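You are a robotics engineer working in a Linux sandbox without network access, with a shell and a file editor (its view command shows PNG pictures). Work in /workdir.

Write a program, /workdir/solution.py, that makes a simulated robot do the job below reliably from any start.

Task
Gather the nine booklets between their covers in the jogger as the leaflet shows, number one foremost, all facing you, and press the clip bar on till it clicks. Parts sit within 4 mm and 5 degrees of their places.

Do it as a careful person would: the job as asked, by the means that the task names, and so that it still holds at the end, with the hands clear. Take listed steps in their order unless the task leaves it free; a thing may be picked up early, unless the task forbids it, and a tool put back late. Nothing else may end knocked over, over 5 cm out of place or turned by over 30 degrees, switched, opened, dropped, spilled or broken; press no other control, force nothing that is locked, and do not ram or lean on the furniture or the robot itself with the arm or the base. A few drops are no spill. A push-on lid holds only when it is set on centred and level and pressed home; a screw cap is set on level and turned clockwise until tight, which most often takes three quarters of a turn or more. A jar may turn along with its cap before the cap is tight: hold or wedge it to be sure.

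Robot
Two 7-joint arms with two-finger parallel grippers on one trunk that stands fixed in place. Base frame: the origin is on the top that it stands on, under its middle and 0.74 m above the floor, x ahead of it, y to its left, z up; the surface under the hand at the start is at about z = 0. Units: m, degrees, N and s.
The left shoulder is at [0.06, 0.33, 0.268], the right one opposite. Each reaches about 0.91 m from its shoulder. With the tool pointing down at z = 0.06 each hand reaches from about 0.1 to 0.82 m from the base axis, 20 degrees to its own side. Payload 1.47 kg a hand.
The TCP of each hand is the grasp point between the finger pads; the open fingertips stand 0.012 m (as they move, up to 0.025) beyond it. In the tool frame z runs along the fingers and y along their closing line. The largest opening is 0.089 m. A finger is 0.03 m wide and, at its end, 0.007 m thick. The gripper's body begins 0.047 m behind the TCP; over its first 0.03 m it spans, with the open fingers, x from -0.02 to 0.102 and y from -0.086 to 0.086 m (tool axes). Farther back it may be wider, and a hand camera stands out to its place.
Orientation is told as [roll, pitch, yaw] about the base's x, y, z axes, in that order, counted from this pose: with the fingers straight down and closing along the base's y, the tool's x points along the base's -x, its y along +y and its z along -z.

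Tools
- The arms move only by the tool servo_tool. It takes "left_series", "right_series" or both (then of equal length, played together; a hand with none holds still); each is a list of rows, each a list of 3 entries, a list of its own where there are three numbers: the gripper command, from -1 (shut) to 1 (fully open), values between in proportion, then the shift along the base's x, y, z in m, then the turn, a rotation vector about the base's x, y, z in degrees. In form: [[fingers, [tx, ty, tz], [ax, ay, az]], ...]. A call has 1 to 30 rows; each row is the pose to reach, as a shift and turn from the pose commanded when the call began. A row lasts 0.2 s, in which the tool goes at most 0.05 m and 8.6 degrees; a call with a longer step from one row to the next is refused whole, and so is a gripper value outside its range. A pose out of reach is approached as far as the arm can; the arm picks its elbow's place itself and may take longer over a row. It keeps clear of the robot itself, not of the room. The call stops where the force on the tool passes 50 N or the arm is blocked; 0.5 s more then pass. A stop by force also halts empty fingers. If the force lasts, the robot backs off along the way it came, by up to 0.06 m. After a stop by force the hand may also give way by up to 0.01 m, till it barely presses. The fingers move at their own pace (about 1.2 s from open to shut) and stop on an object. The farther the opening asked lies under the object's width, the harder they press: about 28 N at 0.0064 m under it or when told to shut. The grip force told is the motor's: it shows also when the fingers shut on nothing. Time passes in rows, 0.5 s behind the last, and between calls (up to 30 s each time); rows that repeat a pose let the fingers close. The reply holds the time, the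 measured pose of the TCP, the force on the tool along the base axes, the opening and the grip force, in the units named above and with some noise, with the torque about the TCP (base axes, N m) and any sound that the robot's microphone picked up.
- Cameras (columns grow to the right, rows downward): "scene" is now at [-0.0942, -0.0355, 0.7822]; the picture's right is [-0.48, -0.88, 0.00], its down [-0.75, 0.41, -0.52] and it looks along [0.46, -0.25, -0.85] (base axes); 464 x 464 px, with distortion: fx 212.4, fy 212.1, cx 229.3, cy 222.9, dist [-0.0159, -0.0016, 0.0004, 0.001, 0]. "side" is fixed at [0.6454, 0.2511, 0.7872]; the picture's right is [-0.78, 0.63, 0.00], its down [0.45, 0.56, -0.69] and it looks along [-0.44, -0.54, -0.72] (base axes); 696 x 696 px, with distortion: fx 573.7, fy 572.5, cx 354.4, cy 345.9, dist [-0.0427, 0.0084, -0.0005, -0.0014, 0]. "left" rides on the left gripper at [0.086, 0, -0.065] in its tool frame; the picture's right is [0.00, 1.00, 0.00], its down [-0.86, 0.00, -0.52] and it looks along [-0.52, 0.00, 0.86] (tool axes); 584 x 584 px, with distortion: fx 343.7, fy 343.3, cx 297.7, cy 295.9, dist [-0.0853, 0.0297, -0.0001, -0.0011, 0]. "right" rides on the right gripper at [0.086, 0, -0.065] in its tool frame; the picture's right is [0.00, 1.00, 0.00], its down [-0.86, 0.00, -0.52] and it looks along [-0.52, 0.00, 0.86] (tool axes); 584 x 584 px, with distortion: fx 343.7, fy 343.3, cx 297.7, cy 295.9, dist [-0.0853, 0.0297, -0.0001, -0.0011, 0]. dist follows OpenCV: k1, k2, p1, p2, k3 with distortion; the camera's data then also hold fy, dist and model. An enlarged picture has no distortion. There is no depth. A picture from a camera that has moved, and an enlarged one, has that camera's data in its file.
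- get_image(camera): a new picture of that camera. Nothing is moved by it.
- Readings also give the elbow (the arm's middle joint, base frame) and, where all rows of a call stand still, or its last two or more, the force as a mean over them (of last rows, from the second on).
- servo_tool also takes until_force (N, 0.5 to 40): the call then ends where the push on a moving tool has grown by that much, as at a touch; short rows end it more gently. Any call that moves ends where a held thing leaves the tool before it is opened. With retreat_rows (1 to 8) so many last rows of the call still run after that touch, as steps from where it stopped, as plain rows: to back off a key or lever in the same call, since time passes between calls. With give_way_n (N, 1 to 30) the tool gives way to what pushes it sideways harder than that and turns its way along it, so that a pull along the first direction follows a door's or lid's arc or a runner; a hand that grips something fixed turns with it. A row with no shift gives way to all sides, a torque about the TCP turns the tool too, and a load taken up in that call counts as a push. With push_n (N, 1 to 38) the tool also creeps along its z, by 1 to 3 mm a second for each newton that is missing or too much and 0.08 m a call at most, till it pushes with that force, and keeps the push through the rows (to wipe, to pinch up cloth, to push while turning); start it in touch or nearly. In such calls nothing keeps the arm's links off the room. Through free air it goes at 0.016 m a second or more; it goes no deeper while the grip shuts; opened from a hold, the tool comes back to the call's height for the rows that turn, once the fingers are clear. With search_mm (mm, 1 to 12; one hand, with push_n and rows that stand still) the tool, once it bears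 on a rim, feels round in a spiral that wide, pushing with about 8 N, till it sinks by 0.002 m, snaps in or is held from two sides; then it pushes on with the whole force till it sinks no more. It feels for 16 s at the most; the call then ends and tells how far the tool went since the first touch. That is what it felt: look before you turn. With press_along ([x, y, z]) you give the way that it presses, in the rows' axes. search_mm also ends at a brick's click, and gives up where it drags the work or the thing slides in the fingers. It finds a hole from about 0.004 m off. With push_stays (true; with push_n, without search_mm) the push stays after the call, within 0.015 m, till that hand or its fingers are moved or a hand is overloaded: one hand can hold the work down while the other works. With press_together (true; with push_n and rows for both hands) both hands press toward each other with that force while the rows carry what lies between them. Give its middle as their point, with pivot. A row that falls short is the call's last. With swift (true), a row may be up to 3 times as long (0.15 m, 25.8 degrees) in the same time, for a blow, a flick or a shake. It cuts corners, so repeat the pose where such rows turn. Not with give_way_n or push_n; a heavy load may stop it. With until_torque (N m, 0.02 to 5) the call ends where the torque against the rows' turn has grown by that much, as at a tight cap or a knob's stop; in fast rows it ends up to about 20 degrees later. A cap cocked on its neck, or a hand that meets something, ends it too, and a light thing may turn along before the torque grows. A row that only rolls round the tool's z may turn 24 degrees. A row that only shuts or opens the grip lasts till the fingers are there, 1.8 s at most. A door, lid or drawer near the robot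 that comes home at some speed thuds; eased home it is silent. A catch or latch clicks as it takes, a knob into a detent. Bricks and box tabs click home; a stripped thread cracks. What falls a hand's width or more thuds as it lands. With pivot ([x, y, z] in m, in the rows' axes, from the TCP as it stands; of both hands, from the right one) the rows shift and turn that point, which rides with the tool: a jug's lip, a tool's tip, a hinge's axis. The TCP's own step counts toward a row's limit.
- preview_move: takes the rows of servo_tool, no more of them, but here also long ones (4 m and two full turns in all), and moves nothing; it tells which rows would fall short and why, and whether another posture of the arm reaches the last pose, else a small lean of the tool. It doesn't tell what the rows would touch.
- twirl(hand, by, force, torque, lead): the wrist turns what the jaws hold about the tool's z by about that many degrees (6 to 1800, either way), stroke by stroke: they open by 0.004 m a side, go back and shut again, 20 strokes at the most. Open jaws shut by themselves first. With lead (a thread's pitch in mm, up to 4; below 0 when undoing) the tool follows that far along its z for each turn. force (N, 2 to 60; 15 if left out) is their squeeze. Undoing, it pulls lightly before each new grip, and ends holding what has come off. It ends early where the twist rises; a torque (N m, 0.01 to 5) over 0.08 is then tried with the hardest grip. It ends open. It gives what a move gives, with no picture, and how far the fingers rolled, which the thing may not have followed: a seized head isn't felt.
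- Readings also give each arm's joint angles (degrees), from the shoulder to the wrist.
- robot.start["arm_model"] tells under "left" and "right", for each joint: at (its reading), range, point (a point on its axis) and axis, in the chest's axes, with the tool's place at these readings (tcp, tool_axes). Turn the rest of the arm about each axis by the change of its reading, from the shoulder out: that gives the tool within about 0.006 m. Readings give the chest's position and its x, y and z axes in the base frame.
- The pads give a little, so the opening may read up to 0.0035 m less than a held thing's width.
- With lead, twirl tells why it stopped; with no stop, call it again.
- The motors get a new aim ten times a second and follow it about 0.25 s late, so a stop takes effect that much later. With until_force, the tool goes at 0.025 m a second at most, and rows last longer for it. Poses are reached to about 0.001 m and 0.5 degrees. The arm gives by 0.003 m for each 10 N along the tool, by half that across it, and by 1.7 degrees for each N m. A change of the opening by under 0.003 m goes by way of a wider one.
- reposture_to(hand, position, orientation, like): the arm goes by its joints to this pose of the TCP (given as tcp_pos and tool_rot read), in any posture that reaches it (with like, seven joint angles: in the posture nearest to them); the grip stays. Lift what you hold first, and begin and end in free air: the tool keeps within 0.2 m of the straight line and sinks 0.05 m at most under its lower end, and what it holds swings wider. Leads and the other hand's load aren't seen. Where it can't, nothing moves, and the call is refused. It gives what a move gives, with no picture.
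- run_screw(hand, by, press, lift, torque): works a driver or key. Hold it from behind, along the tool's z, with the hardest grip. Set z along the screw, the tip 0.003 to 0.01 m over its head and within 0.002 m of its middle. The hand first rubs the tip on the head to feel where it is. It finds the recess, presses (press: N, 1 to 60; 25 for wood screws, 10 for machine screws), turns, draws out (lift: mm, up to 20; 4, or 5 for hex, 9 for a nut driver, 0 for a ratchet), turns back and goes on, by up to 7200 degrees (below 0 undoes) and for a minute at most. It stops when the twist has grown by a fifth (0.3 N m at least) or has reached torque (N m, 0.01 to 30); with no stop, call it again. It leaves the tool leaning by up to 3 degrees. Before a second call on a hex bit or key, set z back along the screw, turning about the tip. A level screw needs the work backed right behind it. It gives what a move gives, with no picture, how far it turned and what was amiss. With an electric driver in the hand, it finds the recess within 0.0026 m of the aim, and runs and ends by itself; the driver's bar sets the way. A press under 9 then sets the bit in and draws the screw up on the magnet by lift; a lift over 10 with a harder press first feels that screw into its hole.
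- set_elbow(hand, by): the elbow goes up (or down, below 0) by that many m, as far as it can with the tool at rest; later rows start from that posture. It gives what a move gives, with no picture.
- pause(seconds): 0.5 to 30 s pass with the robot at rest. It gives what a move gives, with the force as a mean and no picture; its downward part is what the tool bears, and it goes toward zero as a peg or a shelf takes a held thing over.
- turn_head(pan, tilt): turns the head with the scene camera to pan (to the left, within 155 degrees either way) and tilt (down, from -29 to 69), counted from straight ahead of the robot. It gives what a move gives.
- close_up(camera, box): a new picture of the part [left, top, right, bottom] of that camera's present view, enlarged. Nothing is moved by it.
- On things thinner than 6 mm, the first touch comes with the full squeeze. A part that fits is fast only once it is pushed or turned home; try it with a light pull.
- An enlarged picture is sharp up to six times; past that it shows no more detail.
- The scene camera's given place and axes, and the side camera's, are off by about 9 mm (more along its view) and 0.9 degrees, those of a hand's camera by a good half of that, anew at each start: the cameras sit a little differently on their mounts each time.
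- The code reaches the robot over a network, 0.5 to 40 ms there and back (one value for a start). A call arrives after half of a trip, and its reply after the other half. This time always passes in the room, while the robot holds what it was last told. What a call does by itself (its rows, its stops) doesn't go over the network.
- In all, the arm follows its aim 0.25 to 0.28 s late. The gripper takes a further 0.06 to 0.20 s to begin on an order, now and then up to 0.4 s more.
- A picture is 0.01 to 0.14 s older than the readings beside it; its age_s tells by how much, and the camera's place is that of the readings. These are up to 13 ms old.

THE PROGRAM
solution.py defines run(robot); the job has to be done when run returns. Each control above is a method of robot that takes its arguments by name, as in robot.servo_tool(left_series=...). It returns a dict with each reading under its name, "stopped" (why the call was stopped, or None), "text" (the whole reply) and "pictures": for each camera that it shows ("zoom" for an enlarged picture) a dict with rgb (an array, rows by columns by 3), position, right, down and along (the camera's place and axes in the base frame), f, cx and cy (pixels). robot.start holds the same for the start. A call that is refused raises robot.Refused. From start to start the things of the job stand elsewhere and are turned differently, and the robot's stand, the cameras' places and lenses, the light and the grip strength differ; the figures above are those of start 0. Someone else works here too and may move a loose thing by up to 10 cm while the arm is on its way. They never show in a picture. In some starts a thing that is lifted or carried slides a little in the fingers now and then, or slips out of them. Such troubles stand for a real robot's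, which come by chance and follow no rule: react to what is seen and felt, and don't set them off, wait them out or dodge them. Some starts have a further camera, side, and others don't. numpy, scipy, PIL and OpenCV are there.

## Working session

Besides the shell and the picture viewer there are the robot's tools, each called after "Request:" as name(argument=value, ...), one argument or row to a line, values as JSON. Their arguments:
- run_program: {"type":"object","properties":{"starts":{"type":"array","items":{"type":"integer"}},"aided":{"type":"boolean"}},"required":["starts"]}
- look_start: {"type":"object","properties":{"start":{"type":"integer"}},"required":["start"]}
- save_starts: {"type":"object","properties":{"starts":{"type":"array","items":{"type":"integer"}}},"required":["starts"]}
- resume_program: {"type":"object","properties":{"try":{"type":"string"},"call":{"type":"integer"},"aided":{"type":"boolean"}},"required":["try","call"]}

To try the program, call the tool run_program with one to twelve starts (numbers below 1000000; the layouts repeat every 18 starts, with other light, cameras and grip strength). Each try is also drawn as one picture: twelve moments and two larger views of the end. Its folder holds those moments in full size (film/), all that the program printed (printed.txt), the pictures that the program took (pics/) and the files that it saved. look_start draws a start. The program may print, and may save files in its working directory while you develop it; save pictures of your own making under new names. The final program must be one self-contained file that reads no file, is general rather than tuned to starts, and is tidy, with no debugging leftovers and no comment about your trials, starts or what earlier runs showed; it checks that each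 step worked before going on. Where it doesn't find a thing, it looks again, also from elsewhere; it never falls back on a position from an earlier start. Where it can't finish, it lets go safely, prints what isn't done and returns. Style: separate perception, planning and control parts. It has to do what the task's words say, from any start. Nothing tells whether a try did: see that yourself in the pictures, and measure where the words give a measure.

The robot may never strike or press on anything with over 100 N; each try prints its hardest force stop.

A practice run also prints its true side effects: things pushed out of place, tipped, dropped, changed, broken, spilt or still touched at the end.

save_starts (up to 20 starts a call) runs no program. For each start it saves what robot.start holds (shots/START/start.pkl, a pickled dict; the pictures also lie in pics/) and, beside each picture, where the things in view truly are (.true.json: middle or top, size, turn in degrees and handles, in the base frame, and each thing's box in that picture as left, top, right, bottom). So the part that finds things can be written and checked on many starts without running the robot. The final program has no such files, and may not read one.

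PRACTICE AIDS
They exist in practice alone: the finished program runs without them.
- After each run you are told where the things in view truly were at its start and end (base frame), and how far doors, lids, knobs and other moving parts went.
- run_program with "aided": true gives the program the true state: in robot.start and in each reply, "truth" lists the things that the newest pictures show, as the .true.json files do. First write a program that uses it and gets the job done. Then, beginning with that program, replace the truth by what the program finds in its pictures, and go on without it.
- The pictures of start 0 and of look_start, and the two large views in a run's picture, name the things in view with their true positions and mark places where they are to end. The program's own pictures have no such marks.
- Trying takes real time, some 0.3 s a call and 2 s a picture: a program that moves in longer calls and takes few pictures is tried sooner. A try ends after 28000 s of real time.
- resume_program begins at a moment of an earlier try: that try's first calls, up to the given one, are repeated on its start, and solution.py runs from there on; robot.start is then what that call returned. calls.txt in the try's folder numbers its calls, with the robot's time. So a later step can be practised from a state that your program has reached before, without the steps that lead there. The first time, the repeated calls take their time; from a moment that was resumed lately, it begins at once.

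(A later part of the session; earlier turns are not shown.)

```bash
cd /workdir && ls && wc -l src/* dev/* && cat src/00_head.py src/10_geometry.py src/20_shapes.py src/25_scene.py
```

```text
build.sh
dev
pics
runs
shots
solution.py
src
start0
v
   24 src/00_head.py
   99 src/10_geometry.py
   70 src/20_shapes.py
   80 src/25_scene.py
  174 src/30_view.py
   83 src/35_search.py
   98 src/40_find.py
   60 src/50_kin.py
   85 src/55_plan.py
   96 src/60_arm.py
  266 src/70_job.py
   46 dev/aided1.py
   49 dev/dv.py
   20 dev/e1.py
   10 dev/e2.py
   14 dev/e3.py
   45 dev/lib0.py
    9 dev/mont.py
   14 dev/t1.py
   37 dev/t2.py
   10 dev/t3.py
   42 dev/trace.py
 1431 total
"""Gather nine booklets between their covers in a paper jogger and press the clip bar on.

The hand cameras find the things by fitting their known shapes to the edges in the pictures.
Each sheet is drawn from its stand by the top edge, stood against the pack and let lean back.
"""

import itertools
from dataclasses import dataclass
from functools import partial

import cv2
import numpy as np
from scipy.optimize import linear_sum_assignment
from scipy.spatial.transform import Rotation


class Trouble(Exception):
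    """A step did not work out."""


class OutOfReach(Trouble):
    """The arm has no way to a pose and has not moved."""


# --------------------------------------------------------------------------------------
# Geometry: poses are 4 x 4 matrices, solids are hexahedra given by their eight corners
# --------------------------------------------------------------------------------------

CORNER_BITS = np.array([[i & 1, i >> 1 & 1, i >> 2 & 1] for i in range(8)])
EDGES = np.array([(i, i | b) for b in (1, 2, 4) for i in range(8) if not i & b])
FACES = np.array([(0, 2, 6, 4), (1, 3, 7, 5), (0, 1, 5, 4), (2, 3, 7, 6), (0, 1, 3, 2), (4, 5, 7, 6)])


def unit(v):
    return v / (np.linalg.norm(v, axis=-1, keepdims=True) + 1e-12)


def wrap(angle, period=360.0):
    return (angle + period / 2) % period - period / 2


def shift(x=0.0, y=0.0, z=0.0):
    pose = np.eye(4)
    pose[:3, 3] = x, y, z
    return pose


def turn(x=0.0, y=0.0, z=0.0):
    """The pose turned by a rotation vector in degrees."""
    pose = np.eye(4)
    pose[:3, :3] = cv2.Rodrigues(np.radians(np.array([x, y, z], float)))[0]
    return pose


def rotation_vector(matrix):
    return Rotation.from_matrix(matrix[:3, :3]).as_rotvec(degrees=True)


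def on_table(place):
    """The pose of a thing standing at (x, y, yaw)."""
    return shift(place[0], place[1]) @ turn(z=place[2])


def moved(pose, points):
    return np.asarray(points, float) @ pose[:3, :3].T + pose[:3, 3]


def box(xs, ys, zs):
    return np.array([xs, ys, zs], float)[np.arange(3), CORNER_BITS]


def tapered(lower, upper):
    """A solid between two level rectangles, each given as (xs, ys, z)."""
    return np.vstack([box(xs, ys, (z, z))[:4] for xs, ys, z in (lower, upper)])


def mirrored(solid, axis):
    return solid * (1 - 2 * np.eye(3)[axis])


def face_planes(solids):
    quads = solids[:, FACES]
    normals = unit(np.cross(quads[:, :, 2] - quads[:, :, 0], quads[:, :, 3] - quads[:, :, 1]))
    middles = quads.mean(2)
    normals *= np.sign(((middles - solids.mean(1, keepdims=True)) * normals).sum(-1, keepdims=True))
    return normals, (normals * middles).sum(-1)


def hidden(points, eye, solids):
    """Which of the points are screened from the eye by one of the solids."""
    normals, offsets = face_planes(solids)
    here = np.einsum("nk,sfk->nsf", points, normals) - offsets + 1e-4
    rate = (normals @ eye - offsets + 1e-4) - here
    crossing = -here / np.where(np.abs(rate) < 1e-12, 1e-12, rate)
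    enter = np.where(rate < 0, crossing, 0.0).max(-1)
    leave = np.where(rate >= 0, crossing, 1.0).min(-1)
    return (np.maximum(enter, 0) < np.minimum(leave, 1)).any(-1)


def clearance(points, solids):
    """A lower bound of the distance between the points and the solids, negative inside."""
    normals, offsets = face_planes(solids)
    return (np.einsum("nk,sfk->nsf", points, normals) - offsets).max(-1).min()


def blend(start, goal, part):
    pose = turn(*rotation_vector(goal[:3, :3] @ start[:3, :3].T) * part) @ start
    pose[:3, 3] = start[:3, 3] + (goal[:3, 3] - start[:3, 3]) * part
    return pose


def gap(start, goal):
    """The distance and the angle between two poses."""
    return np.linalg.norm(goal[:3, 3] - start[:3, 3]), np.linalg.norm(rotation_vector(goal[:3, :3] @ start[:3, :3].T))


def between(start, goal, step):
    """Evenly spaced poses from just after the start up to the goal."""
    distance, angle = gap(start, goal)
    count = max(1, int(np.ceil(max(distance / step, angle / min(7.0, 350 * step)))))
    return [blend(start, goal, (i + 1) / count) for i in range(count)]


# --------------------------------------------------------------------------------------
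# The things' shapes, in their own axes: x to the right as seen from the front, y back, z up
# --------------------------------------------------------------------------------------

SHEET_WIDTH, SHEET_HEIGHT = 0.148, 0.21
BOOKLET_THICKNESS, COVER_THICKNESS = 0.0022, 0.002
SLOT_PITCH, STAND_HEIGHT = 0.036, 0.048
PLATE_HEIGHT = 0.15
BAR_HEIGHT, BAR_WIDTH, BAR_WALL = 0.022, 0.0285, 0.002

# The jogger's tray: its origin lies where the shelf meets the leaning back plate.
TRAY = shift(0, -0.0085, 0.022) @ turn(x=-20)

TOOL_DOWN = np.diag([-1.0, 1.0, -1.0, 1.0])
CAMERA_ON_TOOL = np.array([[0, -0.856, -0.517, 0.086], [1, 0, 0, 0], [0, -0.517, 0.856, -0.065], [0, 0, 0, 1]])
MOUNT_SPREAD = np.array([0.005, 0.005, 0.01, 0.6, 0.6, 0.6])
FULL_OPENING = 0.089


def jogger_shape():
    depth = (-0.0505, 0.005)
    sides = [box((0.0755, 0.0815), depth, (0, 0.056)),
             tapered(((0.0755, 0.0815), depth, 0.056), ((0.081, 0.0815), depth, 0.075))]
    tray = [box((-0.0755, 0.0755), (0, 0.0048), (0, PLATE_HEIGHT)), box((-0.0815, 0.0815), depth, (-0.0052, 0))]
    tray += sides + [mirrored(side, 0) for side in sides]
    strut = tapered(((0.0573, 0.0631), (-0.0085, 0.0716), 0.012), ((0.0573, 0.0631), (0.0361, 0.0371), 0.1335))
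    return np.array([box((-0.1, 0.1), (-0.0807, 0.0807), (0, 0.012)), *moved(TRAY, tray), strut, mirrored(strut, 0)])


def bar_shape():
    length, width = (-0.076, 0.076), (-BAR_WIDTH / 2, BAR_WIDTH / 2)
    return np.array([box(length, width, (0.007, BAR_HEIGHT)),
                     tapered(((-0.0755, 0.0755), (-0.0178, 0.0178), 0), ((-0.0755, 0.0755), width, 0.007)),
                     tapered(((-0.0797, 0.0797), (-0.0127, 0.0127), 0), (length, (-0.0127, 0.0127), 0.007))])


def sheet_shape(thickness):
    return box((-SHEET_WIDTH / 2, SHEET_WIDTH / 2), (-thickness / 2, thickness / 2), (0, SHEET_HEIGHT))


def stand_shape(slots):
    half = slots * SLOT_PITCH / 2 + 0.002
    return box((-0.083, 0.083), (-half, half), (0, STAND_HEIGHT))


def slot_pose(slots, slot):
    """Where a sheet rests in a stand."""
    return shift(0, SLOT_PITCH * (slot - (slots - 1) / 2) - 0.002, 0.008) @ turn(x=-5.35)


def gripper_shape(opening):
    """Generous hulls of the fingers, their links and the gripper's body, in the tool's axes."""
    inner = opening / 2
    tip = 0.027 - 0.013 * (opening / FULL_OPENING) ** 2
    pad = tapered(((-0.018, 0.018), (inner - 0.002, inner + 0.022), tip - 0.06),
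                  ((-0.017, 0.017), (inner - 0.002, inner + 0.009), tip))
    links = box((-0.022, 0.022), (inner, inner + 0.045), (-0.075, tip - 0.045))
    body = box((-0.02, 0.02), (-0.06, 0.06), (-0.08, -0.047))
    return np.array([pad, links, mirrored(pad, 1), mirrored(links, 1), body])


def hand_shape(opening):
    """The gripper with its camera and the wrist."""
    return np.array([*gripper_shape(opening), box((0.02, 0.105), (-0.025, 0.025), (-0.11, -0.047)),
                     box((-0.042, 0.042), (-0.06, 0.06), (-0.22, -0.075))])


JOGGER, BAR = jogger_shape(), bar_shape()


@dataclass(frozen=True)
class Sheet:
    """A booklet or a cover, with the colour of its edges."""
    name: str
    colour: tuple
    thickness: float = BOOKLET_THICKNESS

    @property
    def shape(self):
        return sheet_shape(self.thickness)


# The order in which the leaflet stands them in the jogger.
SHEETS = [
    Sheet("back cover", (112, 114, 110), COVER_THICKNESS),
    Sheet("booklet 9", (113, 83, 56)),
    Sheet("booklet 8", (192, 123, 128)),
    Sheet("booklet 7", (98, 67, 121)),
    Sheet("booklet 6", (50, 75, 118)),
    Sheet("booklet 5", (41, 102, 92)),
    Sheet("booklet 4", (67, 120, 64)),
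    Sheet("booklet 3", (190, 161, 40)),
    Sheet("booklet 2", (210, 115, 46)),
    Sheet("booklet 1", (152, 50, 42)),
    Sheet("front cover", (213, 206, 168), COVER_THICKNESS),
]


class Stand:
    """A slotted stand with the sheets that are still in it, from the front to the back."""

    def __init__(self, slots, place=(0, 0, 0), rests=None):
        self.slots, self.place = slots, np.array(place, float)
        self.rests = [slot_pose(slots, slot) for slot in range(slots)] if rests is None else rests
        self.sheets = []

    @property
    def shape(self):
        return np.array([stand_shape(self.slots), *(moved(rest, sheet_shape(BOOKLET_THICKNESS)) for rest in self.rests)])

    @property
    def solids(self):
        return moved(on_table(self.place), self.shape)

    def pose_of(self, sheet):
        return on_table(self.place) @ self.rests[self.sheets.index(sheet)]

    def remove(self, sheet):
        index = self.sheets.index(sheet)
        del self.rests[index], self.sheets[index]


class Jogger:
    """The jogger with the pack gathered so far."""

    def __init__(self, place):
        self.place, self.pack = place, []

    @property
    def tray(self):
        return on_table(self.place) @ TRAY

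    @property
    def depth(self):
        return sum(sheet.thickness for sheet in self.pack)

    @property
    def solids(self):
        pack = [moved(self.tray @ shift(y=-self.depth / 2), sheet_shape(self.depth))] if self.pack else []
        return np.array([*moved(on_table(self.place), JOGGER), *pack])

    def seat_of(self, sheet):
        """Where the next sheet is to lie."""
        return self.tray @ shift(y=-self.depth - sheet.thickness / 2)

    @property
    def bar_seat(self):
        return self.tray @ shift(0, -self.depth / 2, SHEET_HEIGHT + BAR_WALL - BAR_HEIGHT)
```

```bash
cd /workdir && cat src/30_view.py src/35_search.py
```

```text
# --------------------------------------------------------------------------------------
# Perception: cameras and the fitting of shapes to the edges in their pictures
# --------------------------------------------------------------------------------------

def camera_pose(picture):
    axes = np.array([picture["right"], picture["down"], picture["along"]], float).T
    return shift(*picture["position"]) @ turn(*rotation_vector(axes))


class View:
    """A picture with its camera. `mount` corrects the camera's given pose (m and degrees)."""

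    def __init__(self, picture, given, mount, screens=()):
        self.image = np.asarray(picture["rgb"], np.float32)
        self.smooth = cv2.GaussianBlur(self.image, (0, 0), 0.8)
        self.size = np.array(self.image.shape[1::-1])
        self.given = given
        self.focal = np.array([picture["f"], picture.get("fy", picture["f"])])
        self.centre = np.array([picture["cx"], picture["cy"]])
        self.dist = np.array(picture.get("dist", np.zeros(5)), float)
        self.mount = mount
        self.screens = np.reshape(screens, (-1, 8, 3))

    def pose(self, mount=None):
        mount = self.mount if mount is None else mount
        return self.given @ shift(*mount[:3]) @ turn(*mount[3:])

    @property
    def eye(self):
        return self.pose()[:3, 3]

    @property
    def backdrop(self):
        """The prevailing colour, which is the table's in a wide view."""
        return np.median(self.image[self.free_of(()) > 0], axis=0)

    def project(self, points, mount=None):
        pose = self.pose(mount)
        local = (points - pose[:3, 3]) @ pose[:3, :3]
        depth = np.maximum(local[..., 2], 1e-3)
        x, y = np.clip(local[..., 0] / depth, -3, 3), np.clip(local[..., 1] / depth, -3, 3)
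        k1, k2, p1, p2, k3 = self.dist
        r2 = np.minimum(x * x + y * y, 3.0)
        radial = 1 + r2 * (k1 + r2 * (k2 + r2 * k3))
        bent = np.stack([x * radial + 2 * p1 * x * y + p2 * (r2 + 2 * x * x),
                         y * radial + 2 * p2 * x * y + p1 * (r2 + 2 * y * y)], -1)
        return bent * self.focal + self.centre

    def sees(self, points, solids=(), border=3):
        pixels = self.project(points)
        seen = ((pixels > border) & (pixels < self.size - 1 - border)).all(-1)
        solids = np.concatenate([np.reshape(solids, (-1, 8, 3)), self.screens])
        if len(solids) and seen.any():
            seen[seen] = ~hidden(points[seen], self.eye, solids)
        return seen

    def frame(self, solids, margin=18):
        """A square part of the picture round the solids, as left, top, right, bottom."""
        pixels = np.clip(self.project(np.reshape(solids, (-1, 3))), 0, self.size)
        side = int(np.clip(np.ptp(pixels, axis=0).max() + 2 * margin, 110, self.size.min() - 2))
        corner = np.clip((pixels.min(0) + pixels.max(0) - side) / 2, 0, self.size - 1 - side).astype(int)
        return [*corner.tolist(), *(corner + side).tolist()]

    def free_of(self, solids):
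        """A mask of the picture that leaves out its rim, the solids and the screens."""
        mask = np.pad(np.ones(self.size[::-1] - 2, np.float32), 1)
        for solid in [*solids, *self.screens]:
            cv2.fillConvexPoly(mask, cv2.convexHull(self.project(solid).round().astype(np.int32)), 0)
        return cv2.erode(mask, np.ones((7, 7)))

    def sample(self, pixels, image=None):
        """The colours at an array of pixels with two leading axes."""
        pixels = pixels.astype(np.float32)
        return cv2.remap(self.smooth if image is None else image, pixels[..., 0], pixels[..., 1],
                         cv2.INTER_LINEAR, borderMode=cv2.BORDER_REPLICATE)


class EdgeMatches:
    """Points on the visible edges of some solids, each paired with the picture's edge near it."""

    SPACING = 5.0
    MIN_CONTRAST = 0.022

    def __init__(self, view, solids, others, reach):
        self.view = view
        self.edge, self.part = self._spread(solids)
        seen = view.sees(self.points(solids), np.concatenate([solids, others]))
        self.edge, self.part = self.edge[seen], self.part[seen]
        pixels = view.project(self.points(solids))
        tangent = unit(view.project(self.points(solids, 0.01)) - pixels)
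        self.normal = tangent[:, ::-1] * (1, -1)
        offset, self.found = self._search(pixels, tangent, reach) if len(pixels) else (np.zeros(0), np.zeros(0, bool))
        self.target = pixels + offset[:, None] * self.normal

    def _spread(self, solids):
        """Pairs of an edge and a part of its length, evenly spaced in the picture."""
        ends = solids[:, EDGES].reshape(-1, 2, 1, 3)
        marks = np.linspace(0, 1, 17)
        pixels = np.clip(self.view.project(ends[:, 0] + marks[:, None] * (ends[:, 1] - ends[:, 0])), 0, self.view.size)
        lengths = np.pad(np.linalg.norm(np.diff(pixels, axis=1), axis=2).cumsum(1), ((0, 0), (1, 0)))
        counts = np.round(lengths[:, -1] / self.SPACING).astype(int)
        parts = [np.interp((np.arange(n) + 0.5) * run[-1] / max(n, 1), run, marks) for n, run in zip(counts, lengths)]
        return np.repeat(np.arange(len(counts)), counts), np.concatenate(parts)

    def _search(self, pixels, tangent, reach):
        steps = np.arange(-reach - 1, reach + 1.01, 0.5)
        line = pixels[:, None] + steps[:, None] * self.normal[:, None]
        profile = np.mean([self.view.sample(line + t * tangent[:, None]) for t in (-2, 0, 2)], 0)
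        slope = np.linalg.norm(profile[:, 2:] - profile[:, :-2], axis=-1)
        slope /= np.linalg.norm(profile, axis=-1).mean(1, keepdims=True) + 20
        before, middle, after = slope[:, :-2], slope[:, 1:-1], slope[:, 2:]
        peak = (middle >= before) & (middle > after) & (middle > self.MIN_CONTRAST)
        merit = peak * np.sqrt(np.minimum(middle, 0.12)) * np.exp(-(steps[2:-2] / reach) ** 2)
        best = (np.arange(len(pixels)), merit.argmax(1))
        bend = np.minimum(before[best] - 2 * middle[best] + after[best], -1e-9)
        fraction = np.clip(0.5 * (before[best] - after[best]) / bend, -0.5, 0.5)
        return steps[2:-2][best[1]] + 0.5 * fraction, peak[best]

    def points(self, solids, ahead=0.0):
        ends = solids[:, EDGES].reshape(-1, 2, 3)[self.edge]
        return ends[:, 0] + (self.part + ahead)[:, None] * (ends[:, 1] - ends[:, 0])

    def errors(self, solids, mount=None):
        return ((self.view.project(self.points(solids), mount) - self.target) * self.normal).sum(1)


@dataclass
class Fit:
    values: np.ndarray
    support: float
    count: int

    @property
    def merit(self):
        """Edge points confirmed less those not confirmed."""
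        return self.count * (2 * self.support - 1)


def fit_edges(views, build, guess, spread, others=(), reaches=(10, 6, 4, 2.5, 2), calibrate=False):
    """Adjust the values of the solids `build(values)` till their edges lie on those in the views.

    `spread` tells how far each value may plausibly be off. With `calibrate`, the mount that
    the views share is adjusted too. The fit's support is the share of edge points confirmed.
    """
    others = np.reshape(others, (-1, 8, 3))
    n = len(guess)
    mount = views[0].mount
    prior = np.r_[guess, np.zeros(6)] if calibrate else np.array(guess, float)
    scale = np.r_[spread, MOUNT_SPREAD] if calibrate else np.array(spread, float)
    values = np.r_[guess, mount] if calibrate else prior.copy()

    def errors(matches, at):
        solids = build(at[:n])
        return np.concatenate([m.errors(solids, at[n:] if calibrate else None) for m in matches])

    for reach in reaches:
        matches = [EdgeMatches(view, build(values[:n]), others, reach) for view in views]
        found = np.concatenate([m.found for m in matches])
        if found.sum() < 8:
            return Fit(values[:n], 0.0, len(found))
        error = errors(matches, values)
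        slopes = np.stack([(errors(matches, values + step) - error) / 1e-3 for step in np.diag(scale * 1e-3)], 1)
        change = np.zeros(len(values))
        for width in np.array([0.6, 0.4, 0.3, 0.25, 0.25]) * reach:
            weighted = slopes.T * (found / (1 + ((error + slopes @ change) / width) ** 2) ** 2 / (2 * reach))
            change = -np.linalg.solve(weighted @ slopes + np.eye(len(values)),
                                      weighted @ error + (values - prior) / scale)
        values = values + change * scale
        if calibrate:
            mount[:] = values[n:]
    confirmed = found & (np.abs(errors(matches, values)) < 1.2)
    return Fit(values[:n], float(confirmed.mean()), len(found))


def level_outline(solids):
    """Points along the level upper edges that show from above, with the edges' directions."""
    points, headings = [], []
    for start, end in solids[:, EDGES[(EDGES >= 4).all(1)]].reshape(-1, 2, 3):
        along = end - start
        count = int(np.linalg.norm(along) / 0.012) if abs(along[2]) < 1e-3 else 0
        points += [start + along * (i + 0.5) / count for i in range(count)]
        headings += [np.arctan2(along[1], along[0])] * count
    shown = ~hidden(np.array(points), np.array([0, 0, 9.0]), solids)
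    return np.array(points)[shown], np.array(headings)[shown]


def edge_field(view, grid, height, others):
    """The picture's edges mapped onto a level plane, as complex numbers of twice their direction."""
    points = np.dstack([grid, np.full(grid.shape[:2], height)])
    pixels = cv2.resize(view.project(points), None, fx=2, fy=2, interpolation=cv2.INTER_LINEAR)
    plan = np.log(view.sample(pixels) + 15)
    across = cv2.Sobel(plan, -1, 1, 0, scale=1 / 8) - 1j * cv2.Sobel(plan, -1, 0, 1, scale=1 / 8)
    field = (across ** 2).sum(-1) / ((np.abs(across) ** 2).sum(-1) + 0.06 ** 2)
    field *= view.sample(pixels, view.free_of(others))
    parts = [cv2.GaussianBlur(part.astype(np.float32), (0, 0), 1.2) for part in (field.real, field.imag)]
    real, imaginary = (cv2.resize(part, grid.shape[1::-1], interpolation=cv2.INTER_AREA) for part in parts)
    return real + 1j * imaginary


def likely_places(view, solids, others, count):
    """The places (x, y, yaw) on the table where the solids' outline matches the view best."""
    cell, margin = 0.004, 45
    steps = np.arange(-130, 131) * cell
    grid = np.dstack(np.meshgrid(view.eye[0] + steps, view.eye[1] + steps, indexing="ij"))
    points, headings = level_outline(solids)
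    heights, levels = np.unique(points[:, 2].round(3), return_inverse=True)
    fields = [np.pad(edge_field(view, grid, height, others), margin) for height in heights]
    yaws = np.arange(0, 360, 3)
    scores = np.zeros((len(yaws), *grid.shape[:2]), np.float32)
    for score, yaw in zip(scores, yaws):
        offsets = np.round(moved(turn(z=yaw), points)[:, :2] / cell).astype(int) + margin
        kinds = list(zip(levels, (headings + np.radians(yaw)).round(3)))
        responses = {kind: np.float32((fields[kind[0]] * np.exp(-2j * kind[1])).real) for kind in set(kinds)}
        for (row, column), kind in zip(offsets, kinds):
            score += responses[kind][row:row + len(steps), column:column + len(steps)]
    places = []
    for _ in range(count):
        index, row, column = np.unravel_index(scores.argmax(), scores.shape)
        places.append(np.r_[grid[row, column], wrap(yaws[index])])
        alike = np.abs(wrap(yaws - yaws[index])) < 20
        scores[alike, max(row - 5, 0):row + 6, max(column - 5, 0):column + 6] = -np.inf
    return places


def refit(views, solids, place, others=(), height_spread=1e-6, **options):
    """Fit the place of a thing on the table. An uncalibrated camera needs some play in height."""
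    fit = fit_edges(views, lambda at: moved(shift(z=at[3]) @ on_table(at), solids), np.r_[place, 0],
                    (0.01, 0.01, 4, height_spread), others, **options)
    return Fit(fit.values[:3], fit.support, fit.count)


def search(view, solids, others=(), count=8):
    """Fits of a thing on the table from all over the view, the best first."""
    places = likely_places(view, solids, others, count)
    return sorted((refit([view], solids, place, others, 0.015) for place in places), key=lambda fit: -fit.merit)


def face_points(solid, face, count=12):
    """A grid of points on one face of a solid."""
    a, b, c, d = solid[FACES[face]]
    u, v = (part.reshape(-1, 1) for part in np.meshgrid(*[(np.arange(count) + 0.5) / count] * 2))
    return (a * (1 - u) + b * u) * (1 - v) + (d * (1 - u) + c * u) * v


def top_colours(view, solid, solids):
    """The colours that show on the top face of one of the solids."""
    points = face_points(solid, 5)
    return view.sample(view.project(points)[None], view.image)[0][view.sees(points, solids)]


def looks_black(view, solids, others=()):
    """Whether the top of the first of the solids is colourless and darker than the table."""
    colours = top_colours(view, solids[0], [*solids, *others]) / view.backdrop
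    black = (colours.max(1) < 0.75) & (np.ptp(colours, axis=1) < 0.3 * colours.max(1) + 0.03)
    return black.sum() > max(0.7 * len(black), 15)
```

```bash
cd /workdir && cat src/40_find.py src/50_kin.py src/55_plan.py
```

```text
def find_black(view, solids, others=()):
    """The best fit of a thing whose first solid is black, or None."""
    for fit in search(view, solids, others):
        if fit.support > 0.55 and looks_black(view, moved(on_table(fit.values), solids), others):
            return fit
    return None


def best_stand(view, stands, others):
    """The one of the stands that matches best anywhere in the view, with its fit."""
    fits = [(stand, search(view, stand.shape, others)[0]) for stand in stands]
    return max(fits, key=lambda pair: pair[1].merit)


def measure_stand(view, stand, place, others):
    """Update a stand's place, and how each sheet leans in it, starting from a rough place."""
    def rests(at):
        return [rest @ turn(x=lean) for rest, lean in zip(stand.rests, at[3:])]

    count = len(stand.rests)
    fit = fit_edges([view], lambda at: Stand(stand.slots, at[:3], rests(at)).solids, np.r_[place, np.zeros(count)],
                    np.r_[0.004, 0.004, 1, np.full(count, 0.3)], others, reaches=(6, 4, 3, 2.5, 2))
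    note("stand", stand.slots, fit)
    if fit.support < 0.68:
        raise Trouble("a stand could not be made out")
    stand.place, stand.rests = fit.values[:3], rests(fit.values)


def follow_stand(view, stand, others):
    """Update a stand that may have been moved."""
    fits = [refit([view], stand.shape, stand.place, others), *search(view, stand.shape, others, count=5)]
    measure_stand(view, stand, max(fits, key=lambda fit: fit.merit).values, others)


def edge_colour(view, pose, solids=()):
    """The colour of the top edge of a sheet with this pose."""
    colours = top_colours(view, moved(pose @ shift(z=0.0002), sheet_shape(0.0007)), solids)
    if len(colours) < 20:
        raise Trouble("a sheet's edge is out of sight")
    return np.median(colours, axis=0)


def name_colours(colours):
    """Tell which sheet has which edge colour, whatever the brightness and cast of the picture."""
    def features(values):
        logs = np.log(np.array(values) / np.mean(values, axis=0) + 0.15)
        return logs - 0.6 * logs.mean(1, keepdims=True)

    misfit = np.linalg.norm(features(colours)[:, None] - features([sheet.colour for sheet in SHEETS]), axis=2)
    rows, columns = linear_sum_assignment(misfit ** 2)
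    note("colours", np.round(np.array(colours)[np.argsort(columns)]).astype(int).tolist(), misfit[rows, columns].round(2), columns)
    if misfit[rows, columns].max() > 0.45:
        raise Trouble("the booklets' colours are unclear")
    return [SHEETS[column] for column in columns]


def tint_gap(first, second):
    """How far two colours differ, brightness aside."""
    return np.linalg.norm(unit(first) - unit(second))


def fit_pose(view, solids, poses, spread, others=(), reaches=(10, 6, 4, 2.5, 2)):
    """The best pose of a thing near one of the poses, with its fit. The spread is in its own axes."""
    def posed(pose, at):
        return pose @ shift(*at[:3]) @ turn(*at[3:])

    def fitted(pose):
        fit = fit_edges([view], lambda at: moved(posed(pose, at), solids), np.zeros(6), spread, others, reaches)
        return posed(pose, fit.values), fit

    return max(map(fitted, poses), key=lambda pair: pair[1].merit)


def slide_in_hand(view, solids, tool, grip):
    """How far a held thing has slid along its x and z and turned between the fingers."""
    pinch = tool @ np.linalg.inv(grip) @ shift(*grip[:3, 3])
    guesses = [pinch @ turn(y=angle) @ shift(z=-drop) for angle in (0, -2, 2, -4, 4, -7, 7) for drop in (0, 0.005)]
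    pose, fit = fit_pose(view, solids - grip[:3, 3], guesses, (0.002, 0.001, 0.003, 0.4, 2, 0.4),
                         reaches=(24, 14, 8, 4, 2.5, 2))
    change = np.linalg.inv(pinch) @ pose
    note("slide", (change[:3, 3] * 1e3).round(1), rotation_vector(change).round(1), round(fit.support, 2), fit.count)
    if fit.support < 0.5:
        raise Trouble("what the hand holds could not be made out")
    return change[0, 3], change[2, 3], rotation_vector(change)[1]


def pose_in_jogger(view, jogger, sheet):
    """The pose of a sheet that leans on the pack, its foot perhaps not home, or None."""
    seat = jogger.seat_of(sheet)
    guesses = [seat @ shift(y=-out) @ turn(x=-np.degrees(out / (SHEET_HEIGHT if jogger.pack else PLATE_HEIGHT)))
               for out in np.arange(0, 0.045, 0.005)]
    pose, fit = fit_pose(view, sheet.shape[None], guesses, (0.002, 0.002, 0.0005, 0.6, 0.2, 0.5),
                         moved(on_table(jogger.place), JOGGER), reaches=(4, 3, 2, 2))
    change = np.linalg.inv(seat) @ pose
    note("seat", (change[:3, 3] * 1e3).round(1), rotation_vector(change).round(1), round(fit.support, 2), fit.count)
    return pose if fit.support > 0.55 else None


# --------------------------------------------------------------------------------------
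# Planning: arm postures, grips and viewpoints
# --------------------------------------------------------------------------------------

SAFE_HEIGHT = 0.3       # of the empty hand, over everything on the table
CARRY_HEIGHT = 0.255    # of a carried sheet's lowest corner
HOVER = 0.07            # over a grip, where the last look is taken
GRIP_DEPTH = 0.006      # of the TCP under a sheet's top edge
BAR_GRIP_HEIGHT = 0.033
RELEASE_TILT = 12.0     # leaves room for a finger between the sheet and the pack
ENTRY = (0.045, 0.235, 20.0)
SHEET_OPENING, BAR_OPENING = 0.016, 0.048


class Kinematics:
    """One arm's chain of joints."""

    def __init__(self, model, chest):
        self.zero = np.array(model["at"], float)
        self.limits = np.array(model["range"], float)
        self.points = moved(chest, model["point"])
        self.axes = unit(np.array(model["axis"], float) @ chest[:3, :3].T)
        self.tool = chest @ shift(*model["tcp"]) @ turn(*rotation_vector(np.array(model["tool_axes"]).T))
        self.shoulder = self.points[0]

    def chain(self, joints):
        """The tool's pose, and a point on each joint's axis with that axis."""
        pose, points, axes = np.eye(4), [], []
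        for point, axis, angle in zip(self.points, self.axes, joints - self.zero):
            points.append(moved(pose, point))
            axes.append(pose[:3, :3] @ axis)
            step = turn(*axis * angle)
            step[:3, 3] = point - step[:3, :3] @ point
            pose = pose @ step
        return pose @ self.tool, np.array(points), np.array(axes)

    def solve(self, pose):
        """The elbow-up posture with an untwisted upper arm for a pose, or None out of reach."""
        out = pose[:3, 3] - 0.25 * pose[:3, 2] - self.shoulder
        heading = np.degrees(np.arctan2(out[1], out[0])) * np.sign(self.axes[0, 2])
        joints = np.array([heading, 0.0, 0.0, 95.0, 0.0, 85.0, 0.0])
        tool, _, axes = self.chain(joints)
        joints[6] = rotation_vector(pose[:3, :3] @ tool[:3, :3].T) @ axes[6]
        free = [0, 1, 3, 4, 5, 6]
        for _ in range(25):
            tool, points, axes = self.chain(joints)
            error = np.r_[pose[:3, 3] - tool[:3, 3], 0.3 * np.radians(rotation_vector(pose[:3, :3] @ tool[:3, :3].T))]
            if np.linalg.norm(error) < 5e-4:
                joints[6] = wrap(joints[6])
                return joints if self.slack(joints) > 0 else None
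            slopes = np.c_[np.cross(axes, tool[:3, 3] - points), 0.3 * axes][free]
            step = np.degrees(np.linalg.solve(slopes @ slopes.T + 1e-4 * np.eye(6), slopes @ error))
            joints[free] += step * min(1.0, 25 / np.abs(step).max())
        return None

    def slack(self, joints):
        """Degrees left to the nearest joint limit."""
        return np.minimum(joints - self.limits[:, 0], self.limits[:, 1] - joints).min()


def ease(kinematics, poses):
    """How comfortably the arm takes the poses one after another; below zero it cannot."""
    scores, last = [], None
    for pose in poses:
        joints = kinematics.solve(pose)
        if joints is None or (last is not None and abs(joints[6] - last[6]) > 120):
            return -1.0
        camera = (pose @ CAMERA_ON_TOOL)[:3, 3] - kinematics.shoulder
        scores += [kinematics.slack(joints) - 3, joints[1] + 75, joints[3] - 28,
                   400 * (np.linalg.norm(camera[:2]) - 0.11)]
        last = joints
    return min(scores)


def viewpoints(kinematics, target, distance, heading, slant):
    """Reachable tool poses that look at a target, those nearest to the heading first.

    The target shows a little above the picture's middle, clear of the fingers.
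    """
    aside = 21.0
    sight = CAMERA_ON_TOOL[:3, 3] + distance * turn(y=-aside)[:3, 2]
    for change in sorted(range(-165, 181, 15), key=abs):
        pose = shift(*target) @ turn(z=heading + change) @ turn(y=aside - slant) @ TOOL_DOWN @ shift(*-sight)
        if pose[2, 3] > SAFE_HEIGHT and ease(kinematics, [pose]) > 18:
            yield pose


def outward(kinematics, target):
    """The heading from the shoulder to a target."""
    return np.degrees(np.arctan2(target[1] - kinematics.shoulder[1], target[0] - kinematics.shoulder[0]))


def lifted(kinematics, pose, grip):
    """The tool's pose with a sheet drawn clear of everything, tipped sideways if reach asks for it."""
    for tip in (0, 10, -10, 20, -20, 30, -30, 40, -40):
        tool = pose @ grip @ turn(y=tip)
        lowest = moved(tool @ np.linalg.inv(grip), sheet_shape(BOOKLET_THICKNESS))[:, 2].min()
        tool = shift(z=CARRY_HEIGHT - lowest) @ tool
        if ease(kinematics, [pose @ grip, tool]) > 5:
            return tool
    return None


def slid(grip, along, up, angle):
    """The grip after the held thing has slid and turned between the fingers."""
    return shift(*grip[:3, 3]) @ np.linalg.inv(shift(along, 0, up) @ turn(y=angle)) @ shift(*-grip[:3, 3]) @ grip


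def before_seat(seat, ahead, above, tilt=RELEASE_TILT):
    """A sheet's pose on its way to its seat, with the top tilted away from the pack."""
    return seat @ shift(0, -ahead, above) @ turn(x=tilt)


def sheet_grips(kinematics, pose, seat):
    """Tool poses in a sheet's axes with which it can be drawn out and stood on its seat, the best first."""
    ranked = []
    for tilt, flip in itertools.product((0, 20, -20), (0, 180)):
        grip = shift(z=SHEET_HEIGHT - GRIP_DEPTH) @ turn(z=flip) @ TOOL_DOWN @ turn(y=tilt)
        taking = [pose @ shift(z=HOVER) @ grip, pose @ grip]
        putting = [before_seat(seat, *ENTRY) @ grip, before_seat(seat, 0, 0) @ grip]
        score = min(ease(kinematics, taking), ease(kinematics, putting))
        if score > 0 and lifted(kinematics, pose, grip) is not None:
            swing = abs(kinematics.solve(taking[1])[6] - kinematics.solve(putting[0])[6])
            ranked.append((abs(tilt) * 5 + swing / 20 - min(score, 25), grip))
    return [grip for _, grip in sorted(ranked, key=lambda pair: pair[0])]


def bar_grips(kinematics, pose, seat, obstacles):
    """Pairs of a tool pose in the bar's axes and a seat for the bar that the arm reaches, the best first."""
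    hand = np.vstack([face_points(solid, face, 6) for solid in hand_shape(BAR_OPENING) for face in range(6)])
    ranked = []
    for tilt, flip, reverse in itertools.product((0, 10, -10, 20, -20), (0, 180), (0, 180)):
        grip = shift(z=BAR_GRIP_HEIGHT) @ turn(z=flip) @ TOOL_DOWN @ turn(y=tilt)
        end = seat @ turn(z=reverse)
        taking = [shift(z=height) @ pose @ grip for height in (SAFE_HEIGHT, 0.15, 0)]
        putting = [end @ shift(z=0.09) @ grip, end @ grip]
        score = min(ease(kinematics, taking), ease(kinematics, putting))
        if score > 0:
            wrist = moved(pose @ grip, (0, 0, -0.25)) - kinematics.shoulder
            room = min(clearance(moved(shift(z=height) @ pose @ grip, hand), obstacles) for height in (0, 0.04, 0.08))
            cramped = 1000 * max(0.0, 0.25 - np.linalg.norm(wrist[:2])) + 5000 * max(0.0, 0.008 - room)
            ranked.append((cramped + abs(tilt) / 2 + reverse / 10 - min(score, 15), grip, end))
    return [entry[1:] for entry in sorted(ranked, key=lambda entry: entry[0])]
```

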